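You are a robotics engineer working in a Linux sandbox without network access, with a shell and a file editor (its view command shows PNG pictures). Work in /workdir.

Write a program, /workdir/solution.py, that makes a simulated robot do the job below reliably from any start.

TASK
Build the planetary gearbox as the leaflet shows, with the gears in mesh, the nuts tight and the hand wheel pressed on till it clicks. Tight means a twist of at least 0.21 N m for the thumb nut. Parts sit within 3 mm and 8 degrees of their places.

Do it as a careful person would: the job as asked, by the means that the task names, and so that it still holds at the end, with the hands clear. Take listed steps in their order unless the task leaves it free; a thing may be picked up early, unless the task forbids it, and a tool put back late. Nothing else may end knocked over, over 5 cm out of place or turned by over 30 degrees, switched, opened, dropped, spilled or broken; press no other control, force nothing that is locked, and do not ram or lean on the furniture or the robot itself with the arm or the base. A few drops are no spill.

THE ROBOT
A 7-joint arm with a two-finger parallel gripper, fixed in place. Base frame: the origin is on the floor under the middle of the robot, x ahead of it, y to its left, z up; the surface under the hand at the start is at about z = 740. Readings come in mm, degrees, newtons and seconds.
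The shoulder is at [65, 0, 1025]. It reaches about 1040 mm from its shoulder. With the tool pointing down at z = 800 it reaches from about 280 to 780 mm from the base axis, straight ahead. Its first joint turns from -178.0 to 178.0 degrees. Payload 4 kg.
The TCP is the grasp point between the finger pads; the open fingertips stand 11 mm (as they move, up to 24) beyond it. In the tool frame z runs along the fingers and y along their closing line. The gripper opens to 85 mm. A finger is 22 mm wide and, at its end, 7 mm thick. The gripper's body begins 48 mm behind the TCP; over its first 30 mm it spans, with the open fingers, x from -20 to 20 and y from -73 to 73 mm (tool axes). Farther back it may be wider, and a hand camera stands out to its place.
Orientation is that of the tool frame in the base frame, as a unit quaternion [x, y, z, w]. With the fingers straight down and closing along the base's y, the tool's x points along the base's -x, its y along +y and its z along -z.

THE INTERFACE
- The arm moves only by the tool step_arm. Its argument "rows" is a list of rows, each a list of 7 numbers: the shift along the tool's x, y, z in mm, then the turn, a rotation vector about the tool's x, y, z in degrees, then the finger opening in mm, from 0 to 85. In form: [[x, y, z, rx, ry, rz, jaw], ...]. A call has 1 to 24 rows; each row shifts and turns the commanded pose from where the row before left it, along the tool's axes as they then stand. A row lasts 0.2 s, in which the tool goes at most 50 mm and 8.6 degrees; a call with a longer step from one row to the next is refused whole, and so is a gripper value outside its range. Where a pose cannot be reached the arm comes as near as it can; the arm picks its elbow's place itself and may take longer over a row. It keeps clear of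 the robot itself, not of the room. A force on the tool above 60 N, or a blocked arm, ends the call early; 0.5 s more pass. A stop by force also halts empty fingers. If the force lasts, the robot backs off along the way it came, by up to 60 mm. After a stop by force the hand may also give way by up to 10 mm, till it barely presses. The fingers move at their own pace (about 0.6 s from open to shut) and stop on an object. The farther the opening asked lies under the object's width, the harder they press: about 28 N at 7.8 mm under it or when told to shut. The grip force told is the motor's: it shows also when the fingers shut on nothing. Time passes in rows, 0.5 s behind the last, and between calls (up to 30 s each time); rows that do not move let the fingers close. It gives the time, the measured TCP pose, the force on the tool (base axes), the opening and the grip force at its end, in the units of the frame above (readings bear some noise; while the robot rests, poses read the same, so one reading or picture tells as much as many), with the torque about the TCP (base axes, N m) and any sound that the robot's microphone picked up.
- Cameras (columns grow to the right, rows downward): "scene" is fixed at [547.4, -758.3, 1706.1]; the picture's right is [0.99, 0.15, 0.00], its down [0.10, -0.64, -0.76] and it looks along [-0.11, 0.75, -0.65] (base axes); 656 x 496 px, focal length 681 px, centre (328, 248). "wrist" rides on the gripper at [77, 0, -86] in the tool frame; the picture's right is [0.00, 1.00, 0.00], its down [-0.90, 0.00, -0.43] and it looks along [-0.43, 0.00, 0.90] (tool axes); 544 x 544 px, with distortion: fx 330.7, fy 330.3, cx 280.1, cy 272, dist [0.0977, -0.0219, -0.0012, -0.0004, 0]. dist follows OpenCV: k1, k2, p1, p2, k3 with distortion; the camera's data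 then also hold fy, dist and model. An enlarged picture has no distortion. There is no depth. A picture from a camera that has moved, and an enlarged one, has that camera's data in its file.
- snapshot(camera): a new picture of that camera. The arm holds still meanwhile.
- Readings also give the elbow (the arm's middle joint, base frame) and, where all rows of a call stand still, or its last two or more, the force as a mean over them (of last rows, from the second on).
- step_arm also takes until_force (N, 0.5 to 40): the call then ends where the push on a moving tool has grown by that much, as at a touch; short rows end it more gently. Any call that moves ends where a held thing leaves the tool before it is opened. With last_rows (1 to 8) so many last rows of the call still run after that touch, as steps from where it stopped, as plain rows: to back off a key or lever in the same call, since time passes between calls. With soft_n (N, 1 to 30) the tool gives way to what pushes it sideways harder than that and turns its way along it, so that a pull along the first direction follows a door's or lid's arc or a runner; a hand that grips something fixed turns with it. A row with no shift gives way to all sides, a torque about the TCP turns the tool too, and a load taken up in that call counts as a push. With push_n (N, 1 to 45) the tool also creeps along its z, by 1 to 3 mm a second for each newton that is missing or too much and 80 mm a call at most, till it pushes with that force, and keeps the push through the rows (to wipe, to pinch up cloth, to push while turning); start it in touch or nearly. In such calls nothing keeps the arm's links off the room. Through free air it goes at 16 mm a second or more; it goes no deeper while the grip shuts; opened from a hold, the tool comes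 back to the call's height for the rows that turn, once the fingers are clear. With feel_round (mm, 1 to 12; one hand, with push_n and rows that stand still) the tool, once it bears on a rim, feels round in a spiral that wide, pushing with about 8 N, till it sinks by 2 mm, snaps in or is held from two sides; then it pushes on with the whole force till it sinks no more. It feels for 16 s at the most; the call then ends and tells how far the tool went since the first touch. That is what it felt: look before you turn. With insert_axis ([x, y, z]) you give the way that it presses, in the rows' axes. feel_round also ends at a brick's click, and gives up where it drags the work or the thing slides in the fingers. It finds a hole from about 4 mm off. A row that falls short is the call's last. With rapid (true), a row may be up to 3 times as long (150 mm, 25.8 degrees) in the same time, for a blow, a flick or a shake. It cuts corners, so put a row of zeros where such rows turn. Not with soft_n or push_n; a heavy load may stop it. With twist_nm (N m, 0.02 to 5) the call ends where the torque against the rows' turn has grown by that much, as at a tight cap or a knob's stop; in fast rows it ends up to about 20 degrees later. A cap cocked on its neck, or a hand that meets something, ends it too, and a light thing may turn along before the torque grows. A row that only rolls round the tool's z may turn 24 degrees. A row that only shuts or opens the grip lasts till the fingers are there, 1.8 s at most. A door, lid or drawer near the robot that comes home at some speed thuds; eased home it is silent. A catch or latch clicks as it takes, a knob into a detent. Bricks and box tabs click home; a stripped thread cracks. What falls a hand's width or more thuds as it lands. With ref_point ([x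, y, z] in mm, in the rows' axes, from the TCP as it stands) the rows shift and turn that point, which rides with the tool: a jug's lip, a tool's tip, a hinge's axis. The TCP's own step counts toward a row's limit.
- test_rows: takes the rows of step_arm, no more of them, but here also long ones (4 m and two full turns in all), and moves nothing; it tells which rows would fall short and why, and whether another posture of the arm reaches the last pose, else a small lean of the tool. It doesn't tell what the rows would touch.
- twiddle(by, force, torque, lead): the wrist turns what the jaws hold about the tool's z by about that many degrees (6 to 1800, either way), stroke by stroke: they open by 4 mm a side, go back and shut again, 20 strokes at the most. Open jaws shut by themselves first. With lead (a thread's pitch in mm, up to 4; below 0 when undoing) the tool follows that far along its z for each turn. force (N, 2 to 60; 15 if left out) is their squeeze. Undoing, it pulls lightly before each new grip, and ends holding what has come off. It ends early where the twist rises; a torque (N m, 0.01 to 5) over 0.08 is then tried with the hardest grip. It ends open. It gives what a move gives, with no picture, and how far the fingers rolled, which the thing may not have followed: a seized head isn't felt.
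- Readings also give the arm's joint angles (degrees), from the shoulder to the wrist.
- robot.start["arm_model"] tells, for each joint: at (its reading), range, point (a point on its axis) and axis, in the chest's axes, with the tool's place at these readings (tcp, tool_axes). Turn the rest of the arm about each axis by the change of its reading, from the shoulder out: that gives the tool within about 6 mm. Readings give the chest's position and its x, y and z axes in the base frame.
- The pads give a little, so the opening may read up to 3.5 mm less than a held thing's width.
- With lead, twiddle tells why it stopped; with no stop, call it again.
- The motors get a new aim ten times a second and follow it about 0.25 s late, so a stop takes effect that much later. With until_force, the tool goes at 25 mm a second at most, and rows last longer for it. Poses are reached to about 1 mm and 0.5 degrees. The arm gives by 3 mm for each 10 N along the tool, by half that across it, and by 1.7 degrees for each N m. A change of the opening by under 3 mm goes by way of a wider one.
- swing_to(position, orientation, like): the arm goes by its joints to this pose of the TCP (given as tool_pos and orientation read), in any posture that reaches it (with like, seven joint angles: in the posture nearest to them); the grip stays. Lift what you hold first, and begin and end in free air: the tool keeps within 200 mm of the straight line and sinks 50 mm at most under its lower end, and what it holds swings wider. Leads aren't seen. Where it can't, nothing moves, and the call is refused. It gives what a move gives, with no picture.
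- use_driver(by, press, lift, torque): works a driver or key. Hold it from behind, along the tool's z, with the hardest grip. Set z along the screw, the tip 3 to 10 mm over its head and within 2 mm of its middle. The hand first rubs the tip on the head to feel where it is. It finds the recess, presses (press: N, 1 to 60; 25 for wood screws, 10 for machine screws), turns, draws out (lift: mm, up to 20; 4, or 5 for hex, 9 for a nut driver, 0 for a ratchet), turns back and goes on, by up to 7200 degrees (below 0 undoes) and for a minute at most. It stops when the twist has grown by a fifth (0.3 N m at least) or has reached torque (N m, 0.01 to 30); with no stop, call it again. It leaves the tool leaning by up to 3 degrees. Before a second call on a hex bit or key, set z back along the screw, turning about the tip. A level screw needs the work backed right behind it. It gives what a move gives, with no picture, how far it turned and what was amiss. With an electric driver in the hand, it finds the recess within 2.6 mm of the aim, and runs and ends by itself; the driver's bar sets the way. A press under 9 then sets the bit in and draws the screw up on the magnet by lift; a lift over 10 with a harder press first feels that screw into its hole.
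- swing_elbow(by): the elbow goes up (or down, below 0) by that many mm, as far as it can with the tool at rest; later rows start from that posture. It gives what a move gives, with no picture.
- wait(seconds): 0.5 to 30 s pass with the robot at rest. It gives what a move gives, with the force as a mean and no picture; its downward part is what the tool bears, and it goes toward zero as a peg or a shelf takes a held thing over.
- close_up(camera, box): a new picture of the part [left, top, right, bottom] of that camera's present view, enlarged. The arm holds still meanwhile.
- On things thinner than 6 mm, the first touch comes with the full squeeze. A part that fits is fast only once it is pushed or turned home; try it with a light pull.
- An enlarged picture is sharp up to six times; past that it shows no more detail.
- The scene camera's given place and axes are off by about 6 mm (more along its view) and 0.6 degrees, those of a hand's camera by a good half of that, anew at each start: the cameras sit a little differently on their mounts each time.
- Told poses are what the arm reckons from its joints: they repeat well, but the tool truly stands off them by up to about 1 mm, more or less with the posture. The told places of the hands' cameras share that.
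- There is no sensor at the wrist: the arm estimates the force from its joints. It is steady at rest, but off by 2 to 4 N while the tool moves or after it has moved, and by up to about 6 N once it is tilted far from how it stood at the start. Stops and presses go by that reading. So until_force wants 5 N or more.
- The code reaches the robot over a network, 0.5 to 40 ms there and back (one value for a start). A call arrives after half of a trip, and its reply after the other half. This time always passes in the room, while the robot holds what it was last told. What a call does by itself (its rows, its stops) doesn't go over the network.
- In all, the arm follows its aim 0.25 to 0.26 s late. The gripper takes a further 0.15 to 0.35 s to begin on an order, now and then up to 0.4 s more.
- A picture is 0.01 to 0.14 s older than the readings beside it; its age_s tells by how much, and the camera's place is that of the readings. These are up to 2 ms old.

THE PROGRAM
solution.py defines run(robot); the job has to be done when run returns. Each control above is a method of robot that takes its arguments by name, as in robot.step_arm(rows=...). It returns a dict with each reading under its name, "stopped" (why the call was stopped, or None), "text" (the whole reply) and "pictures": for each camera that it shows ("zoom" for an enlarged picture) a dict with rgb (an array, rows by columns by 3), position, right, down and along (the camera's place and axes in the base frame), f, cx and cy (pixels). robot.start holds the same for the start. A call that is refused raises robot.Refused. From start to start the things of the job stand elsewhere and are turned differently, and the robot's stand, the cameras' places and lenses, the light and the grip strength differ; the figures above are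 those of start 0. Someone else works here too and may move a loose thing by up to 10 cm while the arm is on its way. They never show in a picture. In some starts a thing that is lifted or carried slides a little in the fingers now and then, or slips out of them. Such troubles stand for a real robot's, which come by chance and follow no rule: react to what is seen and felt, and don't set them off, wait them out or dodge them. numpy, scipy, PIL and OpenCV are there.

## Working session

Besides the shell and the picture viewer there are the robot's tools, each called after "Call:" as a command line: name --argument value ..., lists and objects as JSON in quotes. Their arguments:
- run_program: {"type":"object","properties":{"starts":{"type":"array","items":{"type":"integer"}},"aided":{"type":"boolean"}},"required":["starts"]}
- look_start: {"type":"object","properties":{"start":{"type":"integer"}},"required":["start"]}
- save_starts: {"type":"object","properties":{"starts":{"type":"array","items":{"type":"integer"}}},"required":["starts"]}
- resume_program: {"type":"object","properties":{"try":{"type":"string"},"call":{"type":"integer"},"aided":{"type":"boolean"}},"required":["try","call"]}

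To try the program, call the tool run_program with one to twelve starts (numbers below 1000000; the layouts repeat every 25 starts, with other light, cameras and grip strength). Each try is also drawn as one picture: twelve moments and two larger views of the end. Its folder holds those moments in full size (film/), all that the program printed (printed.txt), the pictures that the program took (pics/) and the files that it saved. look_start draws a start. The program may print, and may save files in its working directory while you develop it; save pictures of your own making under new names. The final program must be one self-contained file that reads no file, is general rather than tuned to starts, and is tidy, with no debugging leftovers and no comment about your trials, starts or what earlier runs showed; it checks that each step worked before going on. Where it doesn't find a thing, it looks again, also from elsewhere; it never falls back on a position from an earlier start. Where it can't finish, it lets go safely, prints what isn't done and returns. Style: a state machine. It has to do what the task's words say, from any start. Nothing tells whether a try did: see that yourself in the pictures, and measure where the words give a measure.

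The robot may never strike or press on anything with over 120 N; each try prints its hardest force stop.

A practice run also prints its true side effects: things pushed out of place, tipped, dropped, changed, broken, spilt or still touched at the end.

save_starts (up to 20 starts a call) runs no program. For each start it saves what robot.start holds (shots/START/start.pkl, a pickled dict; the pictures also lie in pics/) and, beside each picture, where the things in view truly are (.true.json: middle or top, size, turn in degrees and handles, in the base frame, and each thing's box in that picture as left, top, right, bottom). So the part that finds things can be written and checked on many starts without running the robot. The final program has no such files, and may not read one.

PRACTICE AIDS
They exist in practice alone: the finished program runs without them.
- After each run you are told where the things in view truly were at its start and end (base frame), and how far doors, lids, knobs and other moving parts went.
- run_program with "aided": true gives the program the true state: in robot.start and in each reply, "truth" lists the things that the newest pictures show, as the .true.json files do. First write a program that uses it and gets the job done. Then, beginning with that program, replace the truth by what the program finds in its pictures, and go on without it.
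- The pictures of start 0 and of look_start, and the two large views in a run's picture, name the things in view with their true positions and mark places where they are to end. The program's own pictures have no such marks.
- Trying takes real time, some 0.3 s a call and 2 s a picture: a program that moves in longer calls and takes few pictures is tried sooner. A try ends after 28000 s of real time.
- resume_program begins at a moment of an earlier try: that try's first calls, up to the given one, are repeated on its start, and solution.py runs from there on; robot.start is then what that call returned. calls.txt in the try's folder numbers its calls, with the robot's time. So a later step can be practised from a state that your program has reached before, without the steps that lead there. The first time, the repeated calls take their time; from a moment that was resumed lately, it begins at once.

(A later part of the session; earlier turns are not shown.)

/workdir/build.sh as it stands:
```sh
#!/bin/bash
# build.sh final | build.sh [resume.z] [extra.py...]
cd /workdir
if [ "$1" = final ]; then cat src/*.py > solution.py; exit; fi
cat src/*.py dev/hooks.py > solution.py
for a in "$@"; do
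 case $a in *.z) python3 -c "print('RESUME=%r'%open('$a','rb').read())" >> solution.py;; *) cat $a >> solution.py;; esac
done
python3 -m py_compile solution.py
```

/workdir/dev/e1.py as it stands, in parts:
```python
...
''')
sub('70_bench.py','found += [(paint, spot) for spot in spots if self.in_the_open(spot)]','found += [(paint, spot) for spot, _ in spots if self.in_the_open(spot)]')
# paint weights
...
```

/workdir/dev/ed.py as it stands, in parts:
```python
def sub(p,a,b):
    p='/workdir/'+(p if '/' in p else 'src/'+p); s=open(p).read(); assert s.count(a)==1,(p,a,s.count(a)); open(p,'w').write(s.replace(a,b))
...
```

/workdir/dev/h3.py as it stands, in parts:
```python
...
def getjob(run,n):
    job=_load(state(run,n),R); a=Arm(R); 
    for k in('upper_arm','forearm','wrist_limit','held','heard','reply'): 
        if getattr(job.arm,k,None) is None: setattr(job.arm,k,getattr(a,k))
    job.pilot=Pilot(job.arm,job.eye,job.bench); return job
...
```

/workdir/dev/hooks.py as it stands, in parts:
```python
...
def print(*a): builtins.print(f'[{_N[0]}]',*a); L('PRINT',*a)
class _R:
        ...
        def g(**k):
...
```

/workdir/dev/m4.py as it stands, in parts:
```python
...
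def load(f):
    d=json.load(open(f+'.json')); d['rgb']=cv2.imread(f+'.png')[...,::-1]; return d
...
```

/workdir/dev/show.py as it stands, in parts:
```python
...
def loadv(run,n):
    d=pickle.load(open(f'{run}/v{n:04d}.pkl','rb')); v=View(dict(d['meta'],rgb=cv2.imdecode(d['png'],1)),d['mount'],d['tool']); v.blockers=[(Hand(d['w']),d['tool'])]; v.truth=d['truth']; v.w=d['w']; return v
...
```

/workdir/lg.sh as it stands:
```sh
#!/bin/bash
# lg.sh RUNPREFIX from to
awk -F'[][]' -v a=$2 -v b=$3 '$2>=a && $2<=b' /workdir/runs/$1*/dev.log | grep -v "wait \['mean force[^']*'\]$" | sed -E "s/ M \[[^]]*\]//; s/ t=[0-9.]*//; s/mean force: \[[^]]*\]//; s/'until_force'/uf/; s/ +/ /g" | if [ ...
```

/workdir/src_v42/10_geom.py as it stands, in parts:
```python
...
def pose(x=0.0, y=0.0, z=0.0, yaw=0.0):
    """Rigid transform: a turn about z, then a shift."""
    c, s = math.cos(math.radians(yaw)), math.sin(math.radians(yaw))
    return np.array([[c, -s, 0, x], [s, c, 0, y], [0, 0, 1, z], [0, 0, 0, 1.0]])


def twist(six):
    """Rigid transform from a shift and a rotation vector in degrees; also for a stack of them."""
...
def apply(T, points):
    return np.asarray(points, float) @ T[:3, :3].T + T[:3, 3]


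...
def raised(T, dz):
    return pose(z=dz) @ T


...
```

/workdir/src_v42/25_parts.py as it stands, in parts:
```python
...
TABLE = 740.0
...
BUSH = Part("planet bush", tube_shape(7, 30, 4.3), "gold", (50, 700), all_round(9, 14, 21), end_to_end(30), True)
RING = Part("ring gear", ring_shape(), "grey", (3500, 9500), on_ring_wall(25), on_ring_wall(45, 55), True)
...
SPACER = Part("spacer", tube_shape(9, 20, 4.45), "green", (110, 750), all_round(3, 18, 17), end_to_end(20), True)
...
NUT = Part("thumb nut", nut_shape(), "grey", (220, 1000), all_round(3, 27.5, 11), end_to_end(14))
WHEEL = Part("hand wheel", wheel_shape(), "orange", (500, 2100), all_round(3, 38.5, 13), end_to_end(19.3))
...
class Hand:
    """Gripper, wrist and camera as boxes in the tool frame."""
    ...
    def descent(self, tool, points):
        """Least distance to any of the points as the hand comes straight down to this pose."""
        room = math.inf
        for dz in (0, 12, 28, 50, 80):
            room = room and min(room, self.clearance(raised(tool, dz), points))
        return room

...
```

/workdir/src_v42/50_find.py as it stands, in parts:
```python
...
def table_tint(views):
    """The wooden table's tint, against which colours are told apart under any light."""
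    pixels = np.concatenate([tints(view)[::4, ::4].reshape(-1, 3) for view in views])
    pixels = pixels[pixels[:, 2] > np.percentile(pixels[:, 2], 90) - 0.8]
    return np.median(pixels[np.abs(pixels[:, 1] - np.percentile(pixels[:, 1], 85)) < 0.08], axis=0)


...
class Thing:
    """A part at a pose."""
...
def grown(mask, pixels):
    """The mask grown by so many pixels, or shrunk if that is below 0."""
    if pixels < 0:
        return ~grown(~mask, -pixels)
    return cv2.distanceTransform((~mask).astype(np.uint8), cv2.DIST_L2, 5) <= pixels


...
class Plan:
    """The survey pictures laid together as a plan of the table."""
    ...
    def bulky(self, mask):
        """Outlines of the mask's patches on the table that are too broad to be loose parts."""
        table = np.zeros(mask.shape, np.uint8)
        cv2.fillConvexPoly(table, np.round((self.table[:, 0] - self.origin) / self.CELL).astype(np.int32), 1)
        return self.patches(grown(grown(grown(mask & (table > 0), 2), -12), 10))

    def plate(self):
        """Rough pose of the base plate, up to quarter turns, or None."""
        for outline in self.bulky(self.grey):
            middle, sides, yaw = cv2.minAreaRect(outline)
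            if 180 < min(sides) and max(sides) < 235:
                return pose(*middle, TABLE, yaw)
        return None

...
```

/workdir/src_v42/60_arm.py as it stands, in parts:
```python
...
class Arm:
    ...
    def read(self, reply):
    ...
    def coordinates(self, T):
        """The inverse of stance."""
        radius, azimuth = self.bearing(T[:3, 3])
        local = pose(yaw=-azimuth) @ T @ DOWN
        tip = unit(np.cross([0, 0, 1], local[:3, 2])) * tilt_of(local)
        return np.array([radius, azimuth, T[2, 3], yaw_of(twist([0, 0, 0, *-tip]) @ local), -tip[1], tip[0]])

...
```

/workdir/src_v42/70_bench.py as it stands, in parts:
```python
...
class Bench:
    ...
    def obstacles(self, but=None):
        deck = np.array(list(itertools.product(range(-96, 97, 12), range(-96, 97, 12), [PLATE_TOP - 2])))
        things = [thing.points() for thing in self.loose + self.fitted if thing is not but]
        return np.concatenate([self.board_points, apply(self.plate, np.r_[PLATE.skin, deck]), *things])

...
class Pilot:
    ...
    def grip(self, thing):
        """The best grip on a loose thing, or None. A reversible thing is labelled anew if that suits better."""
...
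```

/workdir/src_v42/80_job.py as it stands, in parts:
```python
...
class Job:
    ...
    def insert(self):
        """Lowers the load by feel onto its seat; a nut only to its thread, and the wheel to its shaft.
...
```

```bash
cd /workdir && cat > dev/h4.py <<'EOF'
exec(open('/workdir/dev/h3.py').read())
job=getjob('runs/032_start129',78); P=job.pilot; B=job.bench
dense=apply(B.plate,np.array(list(itertools.product(np.arange(-99,100,2.),np.arange(-99,100,2.),[8.5]))))
for part,tilt,r in((BUSH,90,7.2),(SPACER,90,9.2),(NUT,0,14),(WHEEL,0,19.5),(SPACER,0,9.2)):
  for side in (0,90,180,270):
    T=B.plate@pose(yaw=side)@pose(100+r,60,0,90)@twist([0,0,0,0,tilt,0]); T=raised(T,TABLE-apply(T,part.shape.skin)[:,2].min())
    if tilt==0: T[2,3]=TABLE
    th=Thing(part,T); t=time.time(); g=P.grip(th)
    if g is None: print(part.name,tilt,side,None,f'{time.time()-t:.1f}s'); continue
    print(part.name,tilt,side,f'{time.time()-t:.1f}s',g.width,g.opening,'rest',g.tilt,job.arm.coordinates(th.T@g.tool).round(),'room %.1f'%Hand(g.opening).descent(th.T@g.tool,dense),flush=True)
EOF
python3 dev/h4.py > tmp/old.txt 2>&1; python3 - <<'EOF'
import sys; sys.path.insert(0,'dev')
from ed import *
sub('70_bench.py','range(-96, 97, 12), range(-96, 97, 12)','range(-96, 97, 6), range(-96, 97, 6)')
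EOF
python3 dev/h4.py > tmp/new.txt 2>&1; paste -d'|' tmp/old.txt <(cut -d' ' -f4- tmp/new.txt) | tr -s ' '
```

```text
planet bush 90 0 9.1s 14 30 rest 0 [607. 50. 767. 85. 3. 42.] room 0.0|0 24.1s 14 30 rest 90 [615. 51. 770. 84. -14. 8.] room 1.7
planet bush 90 90 5.9s 14 30 rest 0 [451. 58. 770. -13. -33. 8.] room 0.0|90 18.7s 14 30 rest 90 [443. 59. 770. -15. -9. -13.] room 1.7
planet bush 90 180 9.2s 14 30 rest 12 [397. 35. 769. 100. 4. -26.] room 0.0|180 21.7s 14 30 rest 90 [392. 34. 770. -80. 16. -3.] room 1.7
planet bush 90 270 19.4s 14 30 rest 90 [572. 33. 768. 12. -2. -0.] room 0.0|270 31.8s 30 46 rest 90 [586. 33. 768. -78. -0. 2.] room 6.9
spacer 90 0 8.3s 18 34 rest 12 [610. 50. 772. 85. 3. 34.] room 0.0|12.7s 18 34 rest 24 [616. 50. 772. -97. -13. 15.] room 3.1
spacer 90 90 5.1s 18 34 rest 12 [450. 58. 772. -13. -33. 8.] room 0.0|9.7s 18 34 rest 24 [448. 59. 772. -16. -17. -11.] room 3.1
spacer 90 180 11.5s 18 34 rest 12 [394. 36. 768. 99. 4. -26.] room 0.0|13.5s 18 34 rest 24 [389. 35. 772. 99. 17. -11.] room 3.1
spacer 90 270 22.0s 18 26 rest 90 [571. 33. 773. 12. -6. -1.] room 0.0|32.7s 20 36 rest 90 [582. 32. 767. -77. -0. 2.] room 8.9
thumb nut 0 0 0.3s 27.5 43.5 rest 0 [614. 50. 767. -5. -0. 0.] room 4.0|0 0.5s 27.5 43.5 rest 0 [614. 50. 767. -5. -0. 0.] room 4.0
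thumb nut 0 90 0.5s 27.5 43.5 rest 0 [451. 59. 767. 76. -0. 0.] room 4.0|90 0.5s 27.5 43.5 rest 0 [451. 59. 767. 76. -0. 0.] room 4.0
thumb nut 0 180 0.5s 27.5 43.5 rest 0 [390. 35. 767. 10. -0. 0.] room 4.0|180 0.5s 27.5 43.5 rest 0 [390. 35. 767. 10. -0. 0.] room 4.0
thumb nut 0 270 0.4s 27.5 43.5 rest 0 [571. 33. 767. -78. -0. 0.] room 4.0|270 0.5s 27.5 43.5 rest 0 [571. 33. 767. -78. -0. 0.] room 4.0
hand wheel 0 0 0.4s 38.5 54.5 rest 0 [620. 50. 766. -5. -0. 0.] room 9.5|0 0.4s 38.5 54.5 rest 0 [620. 50. 766. -5. -0. 0.] room 9.5
hand wheel 0 90 0.4s 38.5 54.5 rest 0 [452. 59. 766. 76. -0. 0.] room 9.5|90 0.4s 38.5 54.5 rest 0 [452. 59. 766. 76. -0. 0.] room 9.5
hand wheel 0 180 0.3s 38.5 54.5 rest 0 [384. 35. 766. 10. -0. 0.] room 9.5|180 0.3s 38.5 54.5 rest 0 [384. 35. 766. 10. -0. 0.] room 9.5
hand wheel 0 270 0.4s 38.5 54.5 rest 0 [572. 32. 766. -77. -0. 0.] room 9.5|270 0.4s 38.5 54.5 rest 0 [572. 32. 766. -77. -0. 0.] room 9.5
spacer 0 0 15.5s 18 34 rest 0 [610. 50. 775. 70. -0. 0.] room 3.3|15.8s 18 34 rest 0 [610. 50. 775. 70. -0. 0.] room 3.3
spacer 0 90 1.6s 18 34 rest 0 [450. 58. 775. 2. -0. 0.] room 3.3|1.6s 18 34 rest 0 [450. 58. 775. 2. -0. 0.] room 3.3
spacer 0 180 1.3s 18 34 rest 0 [395. 35. 775. -65. -0. 0.] room 3.3|1.8s 18 34 rest 0 [395. 35. 775. -65. -0. 0.] room 3.3
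spacer 0 270 1.5s 18 34 rest 0 [570. 33. 775. -3. -0. 0.] room 3.3|1.5s 18 34 rest 0 [570. 33. 775. -3. -0. 0.] room 3.3
```

```bash
cd /workdir && cat > dev/x15.py <<'EOF'

STOP=lambda job,state: job.step.part is RING
EOF
./build.sh dev/x15.py
```

```text
(no output)
```

Call:
resume_program --try "043_start304" --call 89

```text
start 304: the program crashed; ended at 159 s after 0 calls; force stops 0; side effects: none; picture: runs/044_start304/film.png
truly, at the start (base frame, mm): planet carrier middle [199.0, 413.0, 759.0], turned 145.0 degrees; ring gear middle [309.0, 545.0, 748.0], turned -78.0 degrees; sun gear middle [172.0, 725.0, 773.0], turned -125.0 degrees; bearing bridge middle [867.0, 68.0, 744.0], turned -25.0 degrees; planet gear middle [88.0, 446.0, 755.0], turned -72.0 degrees; planet bush middle [324.0, 158.0, 755.0], turned 9.0 degrees; spacer middle [232.0, 277.0, 750.0], turned -14.0 degrees; planet gear middle [118.0, 577.0, 755.0], turned 4.0 degrees; planet bush middle [569.0, 295.0, 755.0], turned -113.0 degrees; spacer middle [613.0, 194.0, 750.0], turned 145.0 degrees; planet gear middle [85.0, 661.0, 755.0], turned 141.0 degrees; planet bush middle [374.0, 125.0, 755.0], turned -161.0 degrees; spacer middle [302.0, 202.0, 750.0], turned -118.0 degrees; thumb nut middle [501.0, 78.0, 747.0], turned 69.0 degrees; thumb nut middle [462.0, 19.0, 747.0], turned -110.0 degrees; thumb nut middle [693.0, 256.0, 747.0], turned -106.0 degrees
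truly, at the end (base frame, mm): planet carrier middle [408.0, 349.0, 771.0], turned 75.0 degrees; ring gear middle [309.0, 545.0, 748.0], turned -78.0 degrees; sun gear middle [172.0, 725.0, 773.0], turned -125.0 degrees; bearing bridge middle [867.0, 68.0, 744.0], turned -25.0 degrees; planet gear middle [88.0, 446.0, 755.0], turned -72.0 degrees; planet bush middle [324.0, 158.0, 755.0], turned 9.0 degrees; spacer middle [232.0, 277.0, 750.0], turned -14.0 degrees; planet gear middle [118.0, 577.0, 755.0], turned 4.0 degrees; planet bush middle [540.0, 316.0, 747.0], turned -43.0 degrees; spacer middle [613.0, 194.0, 750.0], turned 145.0 degrees; planet gear middle [85.0, 661.0, 755.0], turned 141.0 degrees; planet bush middle [374.0, 125.0, 755.0], turned -161.0 degrees; spacer middle [302.0, 202.0, 750.0], turned -118.0 degrees; thumb nut middle [501.0, 78.0, 747.0], turned 69.0 degrees; thumb nut middle [462.0, 19.0, 747.0], turned -110.0 degrees; thumb nut middle [693.0, 256.0, 747.0], turned -106.0 degrees
Traceback (most recent call last):
  File "solution.py", line 2079, in run
    job=Job(robot); state=job.survey
  File "solution.py", line 1497, in __init__
    scene = View(robot.start["pictures"]["scene"])
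                 ~~~~~~~~~~~~~~~~~~~~~~~^^^^^^^^^
KeyError: 'scene'
```

```bash
cd /workdir && python3 - <<'EOF'
import pickle,glob
m=pickle.load(open(glob.glob('shots/*/start.pkl')[0],'rb'))['arm_model']
open('dev/x15.py','w').write(f'''
STOP=lambda job,state: job.step.part is RING
_run=run
def run(robot):
    robot.start.setdefault("arm_model",{m!r})
    robot.start["pictures"]["scene"]=robot.snapshot(camera="scene")["pictures"]["scene"]
    _run(robot)
''')
EOF
./build.sh dev/x15.py
```

```text
(no output)
```

Call:
resume_program --try "043_start304" --call 89

```text
start 304: the program ran to its end; ended at 773 s after 482 calls; force stops 0; side effects: none; picture: runs/045_start304/film.png
truly, at the start (base frame, mm): planet carrier middle [199.0, 413.0, 759.0], turned 145.0 degrees; ring gear middle [309.0, 545.0, 748.0], turned -78.0 degrees; sun gear middle [172.0, 725.0, 773.0], turned -125.0 degrees; bearing bridge middle [867.0, 68.0, 744.0], turned -25.0 degrees; planet gear middle [88.0, 446.0, 755.0], turned -72.0 degrees; planet bush middle [324.0, 158.0, 755.0], turned 9.0 degrees; spacer middle [232.0, 277.0, 750.0], turned -14.0 degrees; planet gear middle [118.0, 577.0, 755.0], turned 4.0 degrees; planet bush middle [569.0, 295.0, 755.0], turned -113.0 degrees; spacer middle [613.0, 194.0, 750.0], turned 145.0 degrees; planet gear middle [85.0, 661.0, 755.0], turned 141.0 degrees; planet bush middle [374.0, 125.0, 755.0], turned -161.0 degrees; spacer middle [302.0, 202.0, 750.0], turned -118.0 degrees; thumb nut middle [501.0, 78.0, 747.0], turned 69.0 degrees; thumb nut middle [462.0, 19.0, 747.0], turned -110.0 degrees; thumb nut middle [693.0, 256.0, 747.0], turned -106.0 degrees
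truly, at the end (base frame, mm): planet carrier middle [408.0, 349.0, 771.0], turned 75.0 degrees; ring gear middle [309.0, 545.0, 748.0], turned -78.0 degrees; sun gear middle [172.0, 725.0, 773.0], turned -125.0 degrees; bearing bridge middle [867.0, 68.0, 744.0], turned -25.0 degrees; planet gear middle [88.0, 446.0, 755.0], turned -72.0 degrees; planet bush middle [324.0, 158.0, 755.0], turned 9.0 degrees; spacer middle [232.0, 277.0, 750.0], turned -14.0 degrees; planet gear middle [118.0, 577.0, 755.0], turned 4.0 degrees; planet bush middle [540.0, 316.0, 747.0], turned -43.0 degrees; spacer middle [613.0, 194.0, 750.0], turned 145.0 degrees; planet gear middle [85.0, 661.0, 755.0], turned 141.0 degrees; planet bush middle [374.0, 125.0, 755.0], turned -161.0 degrees; spacer middle [302.0, 202.0, 750.0], turned -118.0 degrees; thumb nut middle [501.0, 78.0, 747.0], turned 69.0 degrees; thumb nut middle [462.0, 19.0, 747.0], turned -110.0 degrees; thumb nut middle [693.0, 256.0, 747.0], turned -106.0 degrees
[30] planet carrier: base plate not found
[60] planet carrier: base plate not found
[90] planet carrier: base plate not found
[120] planet carrier: base plate not found
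[150] planet carrier: base plate not found
[180] planet carrier: base plate not found
[210] planet carrier: base plate not found
[240] planet carrier: base plate not found
[270] planet carrier: base plate not found
[300] planet carrier: base plate not found
[330] planet carrier: base plate not found
[360] planet carrier: base plate not found
[390] planet carrier: base plate not found
[420] planet carrier: base plate not found
[450] planet carrier: base plate not found
[480] planet carrier: base plate not found
[481] not done: planet carrier, planet bush, planet bush, planet bush, ring gear, planet gear, planet gear, planet gear, sun gear, spacer, spacer, spacer, bearing bridge, thumb nut, thumb nut, thumb nut, hand wheel
```

```bash
cd /workdir && ./lg.sh 045 0 9999 | grep -E "PRINT|grip |FALLEN|STATE (accept|set_down)" | cut -c1-150
```

```text
[30] PRINT planet carrier: base plate not found
[60] PRINT planet carrier: base plate not found
[90] PRINT planet carrier: base plate not found
[120] PRINT planet carrier: base plate not found
[150] PRINT planet carrier: base plate not found
[180] PRINT planet carrier: base plate not found
[210] PRINT planet carrier: base plate not found
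[240] PRINT planet carrier: base plate not found
[270] PRINT planet carrier: base plate not found
[300] PRINT planet carrier: base plate not found
[330] PRINT planet carrier: base plate not found
[360] PRINT planet carrier: base plate not found
[390] PRINT planet carrier: base plate not found
[420] PRINT planet carrier: base plate not found
[450] PRINT planet carrier: base plate not found
[480] PRINT planet carrier: base plate not found
[481] PRINT not done: planet carrier, planet bush, planet bush, planet bush, ring gear, planet gear, planet gear, planet gear, sun gear, spacer, space
```

```bash
cd /workdir; sed -n '/^class Plan/,/def leaflet/p' src/50_find.py; grep -n "def " dev/lib.py dev/h1.py dev/show.py; head -12 dev/q4.py
```

```text
class Plan:
    """The survey pictures laid together as a plan of the table."""

    CELL = 4.0

    def __init__(self, views, tint, middle):
        ticks = np.arange(-800, 800, self.CELL)
        self.origin = middle[:2] + ticks[0]
        cells = np.dstack(np.meshgrid(middle[0] + ticks, middle[1] + ticks, TABLE + 5)).reshape(-1, 3)
        steepest, colours = np.full(len(cells), 0.6), np.zeros((len(cells), 2), bool)
        for view in views:
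            steep = unit(view.T[:3, 3] - cells)[:, 2]
            better = steep > steepest
            better[better] = view.unblocked(cells[better])
            column, row = np.round(view.project(cells[better])).astype(int).T
            masks = paints(view, tint)
            colours[better] = np.c_[masks["wood"][row, column], masks["grey"][row, column]]
            steepest[better] = steep[better]
        self.wood, self.grey, self.seen = (m.reshape(len(ticks), -1) for m in (*colours.T, steepest > 0.6))
        tops = self.patches(grown(grown(self.wood, -3), 3))
        self.table = cv2.convexHull(np.concatenate(tops[:1] or [np.zeros((3, 2), np.float32)]))

    def patches(self, mask):
        """Outlines of the mask's patches in base coordinates, the largest first."""
        contours, _ = cv2.findContours(mask.astype(np.uint8), cv2.RETR_EXTERNAL, cv2.CHAIN_APPROX_SIMPLE)
        outlines = [(contour[:, 0] * self.CELL + self.origin).astype(np.float32) for contour in contours]
        return sorted(outlines, key=cv2.contourArea, reverse=True)

    def inside(self, position):
        """How far a position lies inside the table's edge."""
        return cv2.pointPolygonTest(self.table, (float(position[0]), float(position[1])), True)

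    def bears(self, position):
        """Whether a position may be on the table, whose edge the plan gives only roughly."""
        return self.inside(position) > -8

    def top_in(self, view, wood):
        """Mask of the table top in a picture; near the edge it goes by the wood that the picture shows."""
        spots = view.ground(np.dstack(np.meshgrid(*map(np.arange, view.size))), TABLE)[:, :2].astype(np.float32)
        depth = depth_in(self.table, spots, 6)
        on, rim = depth > 6, np.abs(depth + 2) <= 8
        bare = spots[grown(wood & ~covered(view, [], 6), -2).ravel() & (on | rim)]
        if rim.any() and len(bare) > 5000:
            on[rim] = depth_in(cv2.convexHull(bare), spots[rim], 1) > 0
        return on.reshape(view.size[::-1])

    def bulky(self, mask):
        """Outlines of the mask's patches on the table that are too broad to be loose parts."""
        table = np.zeros(mask.shape, np.uint8)
        cv2.fillConvexPoly(table, np.round((self.table[:, 0] - self.origin) / self.CELL).astype(np.int32), 1)
        return self.patches(grown(grown(grown(mask & (table > 0), 2), -12), 10))

    def plate(self):
        """Rough pose of the base plate, up to quarter turns, or None."""
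        for outline in self.bulky(self.grey):
            middle, sides, yaw = cv2.minAreaRect(outline)
            if 180 < min(sides) and max(sides) < 235:
                return pose(*middle, TABLE, yaw)
        return None

    def leaflet(self, plate):
dev/lib.py:6:def draw(v,items,others=(),scale=1,col=(255,0,255)):
dev/lib.py:12:def ortho(v,T,z,half,res):
dev/h1.py:3:def state(run,n=None):
dev/show.py:2:def loadv(run,n):
dev/show.py:4:def fits(run):
# stock + strangers offline
exec(open('/workdir/dev/h3.py').read())
from multiprocessing import Pool
cv2.setNumThreads(1)
def one(run):
    ns=sorted(int(f[-8:-4]) for f in glob.glob(f'/workdir/runs/{run}/v*.pkl'))[:9]
    n0=min(int(re.search(r's(\d+)_',f.split('/')[-1]).group(1)) for f in glob.glob(f'/workdir/runs/{run}/s*_choose.z'))
    job=getjob('runs/'+run,n0+1); b=job.bench; b.loose=[]; vs=[]; t=time.time()
    for n in ns:
        v=loadv('runs/'+run,n); v.T=v.told@job.eye.mount; b.update(v); vs.append(v)
    st=[(p,int(b.plan.inside(s))) for v in vs for p,s in b.strangers(v)]
    return f"{run[-3:]} {len(b.loose)} {time.time()-t:.0f}s edge {min(b.plan.inside(t.middle()) for t in b.loose):.0f} strangers {len(st)} {[s for s in st if s[1]<25]}"
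```

```bash
cd /workdir && cat > dev/q5.py <<'EOF'
exec(open('/workdir/dev/h3.py').read())
from multiprocessing import Pool
cv2.setNumThreads(1)
def one(run):
    ns=sorted(int(f[-8:-4]) for f in glob.glob(f'{run}/v*.pkl'))[:9]
    vs=[loadv(run,n) for n in ns]
    for v in vs: v.T=v.told
    p=Plan(vs,table_tint(vs),np.array([450.,400,740]))
    pl=p.plate()
    if '045' in run:
        x,y=((np.array([417,347])-p.origin)/4).astype(int)
        c=lambda m:cv2.resize(m[y-45:y+45,x-45:x+45].astype(np.uint8)*255,None,fx=3,fy=3,interpolation=0)
        cv2.imwrite('tmp/a.png',np.hstack([c(p.grey),c(grown(grown(grown(p.grey,2),-12),10))]))
    return run[-12:],[tuple(np.round(cv2.minAreaRect(o)[1]).astype(int).tolist()) for o in p.bulky(p.grey)],pl is not None
runs=glob.glob('runs/045*')+sorted(glob.glob('runs/026*'))+sorted(glob.glob('runs/032*'))
for r in Pool(6).map(one,runs): print(*r)
EOF
python3 dev/q5.py
```

```text
045_start304 [(308, 434), (110, 88), (110, 88)] False
026_start150 [(365, 537), (201, 192)] True
026_start151 [(297, 465), (201, 192)] True
026_start152 [(340, 487), (201, 192)] True
026_start153 [(345, 508), (198, 201)] True
026_start154 [(315, 499), (201, 195)] True
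026_start155 [(340, 475), (195, 198)] True
026_start156 [(330, 460), (195, 195)] True
026_start157 [(191, 421), (198, 195)] True
026_start158 [(338, 527), (195, 195)] True
026_start159 [(361, 448), (201, 198)] True
026_start160 [(300, 490), (198, 192)] True
026_start161 [(327, 457), (195, 195)] True
032_start129 [(320, 525), (201, 192)] True
/032_start14 [(272, 502), (195, 198)] True
/032_start16 [(325, 448), (198, 195)] True
032_start183 [(315, 495), (201, 195)] True
/032_start20 [(351, 468), (195, 195)] True
/032_start21 [(338, 507), (195, 195)] True
/032_start47 [(501, 311), (204, 204)] True
/032_start48 [(473, 301), (200, 204)] True
```

View /workdir/tmp/a.png

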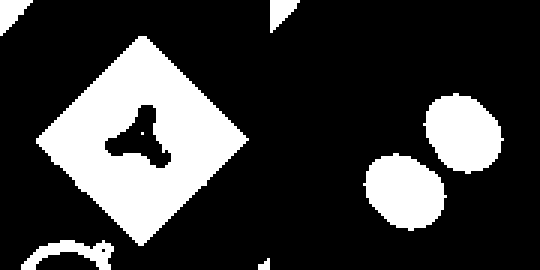

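```bash
cd /workdir; cat >> dev/x15.py <<'EOF'
_pl=Plan.plate
def _plate(self):
    from scipy.ndimage import binary_fill_holes
    keep=self.grey; self.grey=binary_fill_holes(keep); p=_pl(self); self.grey=keep; return p
Plan.plate=_plate
EOF
./build.sh dev/x15.py
```

```text
(no output)
```

Call:
resume_program --try "043_start304" --call 89

```text
start 304: the program ran to its end; ended at 569 s after 207 calls; force stops 0; side effects: none; picture: runs/046_start304/film.png
truly, at the start (base frame, mm): planet carrier middle [199.0, 413.0, 759.0], turned 145.0 degrees; ring gear middle [309.0, 545.0, 748.0], turned -78.0 degrees; sun gear middle [172.0, 725.0, 773.0], turned -125.0 degrees; bearing bridge middle [867.0, 68.0, 744.0], turned -25.0 degrees; planet gear middle [88.0, 446.0, 755.0], turned -72.0 degrees; planet bush middle [324.0, 158.0, 755.0], turned 9.0 degrees; spacer middle [232.0, 277.0, 750.0], turned -14.0 degrees; planet gear middle [118.0, 577.0, 755.0], turned 4.0 degrees; planet bush middle [569.0, 295.0, 755.0], turned -113.0 degrees; spacer middle [613.0, 194.0, 750.0], turned 145.0 degrees; planet gear middle [85.0, 661.0, 755.0], turned 141.0 degrees; planet bush middle [374.0, 125.0, 755.0], turned -161.0 degrees; spacer middle [302.0, 202.0, 750.0], turned -118.0 degrees; thumb nut middle [501.0, 78.0, 747.0], turned 69.0 degrees; thumb nut middle [462.0, 19.0, 747.0], turned -110.0 degrees; thumb nut middle [693.0, 256.0, 747.0], turned -106.0 degrees
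truly, at the end (base frame, mm): planet carrier middle [409.0, 349.0, 771.0], turned 74.0 degrees; ring gear middle [309.0, 545.0, 748.0], turned -78.0 degrees; sun gear middle [172.0, 725.0, 773.0], turned -125.0 degrees; bearing bridge middle [867.0, 68.0, 744.0], turned -25.0 degrees; planet gear middle [88.0, 446.0, 755.0], turned -72.0 degrees; planet bush middle [383.0, 356.0, 776.0], turned -7.0 degrees; spacer middle [232.0, 277.0, 750.0], turned -14.0 degrees; planet gear middle [118.0, 577.0, 755.0], turned 4.0 degrees; planet bush middle [443.0, 372.0, 776.0], turned -152.0 degrees; spacer middle [613.0, 194.0, 750.0], turned 145.0 degrees; planet gear middle [85.0, 661.0, 755.0], turned 141.0 degrees; planet bush middle [426.0, 312.0, 776.0], turned -97.0 degrees; spacer middle [302.0, 202.0, 750.0], turned -118.0 degrees; thumb nut middle [501.0, 78.0, 747.0], turned 69.0 degrees; thumb nut middle [462.0, 19.0, 747.0], turned -110.0 degrees; thumb nut middle [693.0, 256.0, 747.0], turned -106.0 degrees
[115] planet bush: not seen standing there
[154] planet bush: not seen standing there
```

```bash
cd /workdir && ./lg.sh 046 0 9999 | grep -E "PRINT|grip |FALLEN|STATE (accept|set_down)" | cut -c1-110
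```

```text
[60] FALLEN [54, 57, 60] [426.0, 356.0, 770.0] q=0.68 [415.42 347.11 771.63] 0 10s []
[60] STATE accept (0, 'planet carrier') real 76
[86] STATE accept (3, 'planet bush') real 103
[111] STATE accept (2, 'planet bush') real 127
[115] PRINT planet bush: not seen standing there
[124] FALLEN [118, 121, 124] [177.0, 739.0, 750.0] q=0.22 [163.48 724.27 763.37] 78 8s []
[135] FALLEN [129, 132, 135] [542.0, 315.0, 750.0] q=0.60 [538.99 317.24 747.93] 90 8s []
[135] grip 11.3s w 14 30 rest 24 askew 80 fits False [582. 33. 771. 15. -14. 12.]
[142] STATE set_down (1, 'planet bush') real 184
[154] PRINT planet bush: not seen standing there
[163] FALLEN [157, 160, 163] [573.0, 278.0, 750.0] q=0.50 [563.04 282.36 747.39] 90 8s []
[163] grip 0.7s w 14 30 rest 0 askew 48 fits False [581. 28. 768. -77. -10. 41.]
[171] STATE set_down (1, 'planet bush') real 218
[206] STATE accept (1, 'planet bush') real 254
```

```bash
cd /workdir && cp -r src src_v46 && ./build.sh final && cp solution.py final_047.py && python3 -c "import solution" && awk 'length>120' solution.py | wc -l; md5sum solution.py; diff final_043.py solution.py; grep -nE "open\(|truth|pickle|DEV" solution.py
```

```text
0
5ad4f530f413490b313698fbc87d8477  solution.py
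1241c1241
<         deck = np.array(list(itertools.product(range(-96, 97, 12), range(-96, 97, 12), [PLATE_TOP - 2])))
---
>         deck = np.array(list(itertools.product(range(-96, 97, 6), range(-96, 97, 6), [PLATE_TOP - 2])))
1249:    def in_the_open(self, spot):
1288:            found += [(paint, spot) for spot, _ in spots if self.in_the_open(spot)]
1295:        seen = [thing for thing in seen if self.in_the_open(thing.middle())]
```

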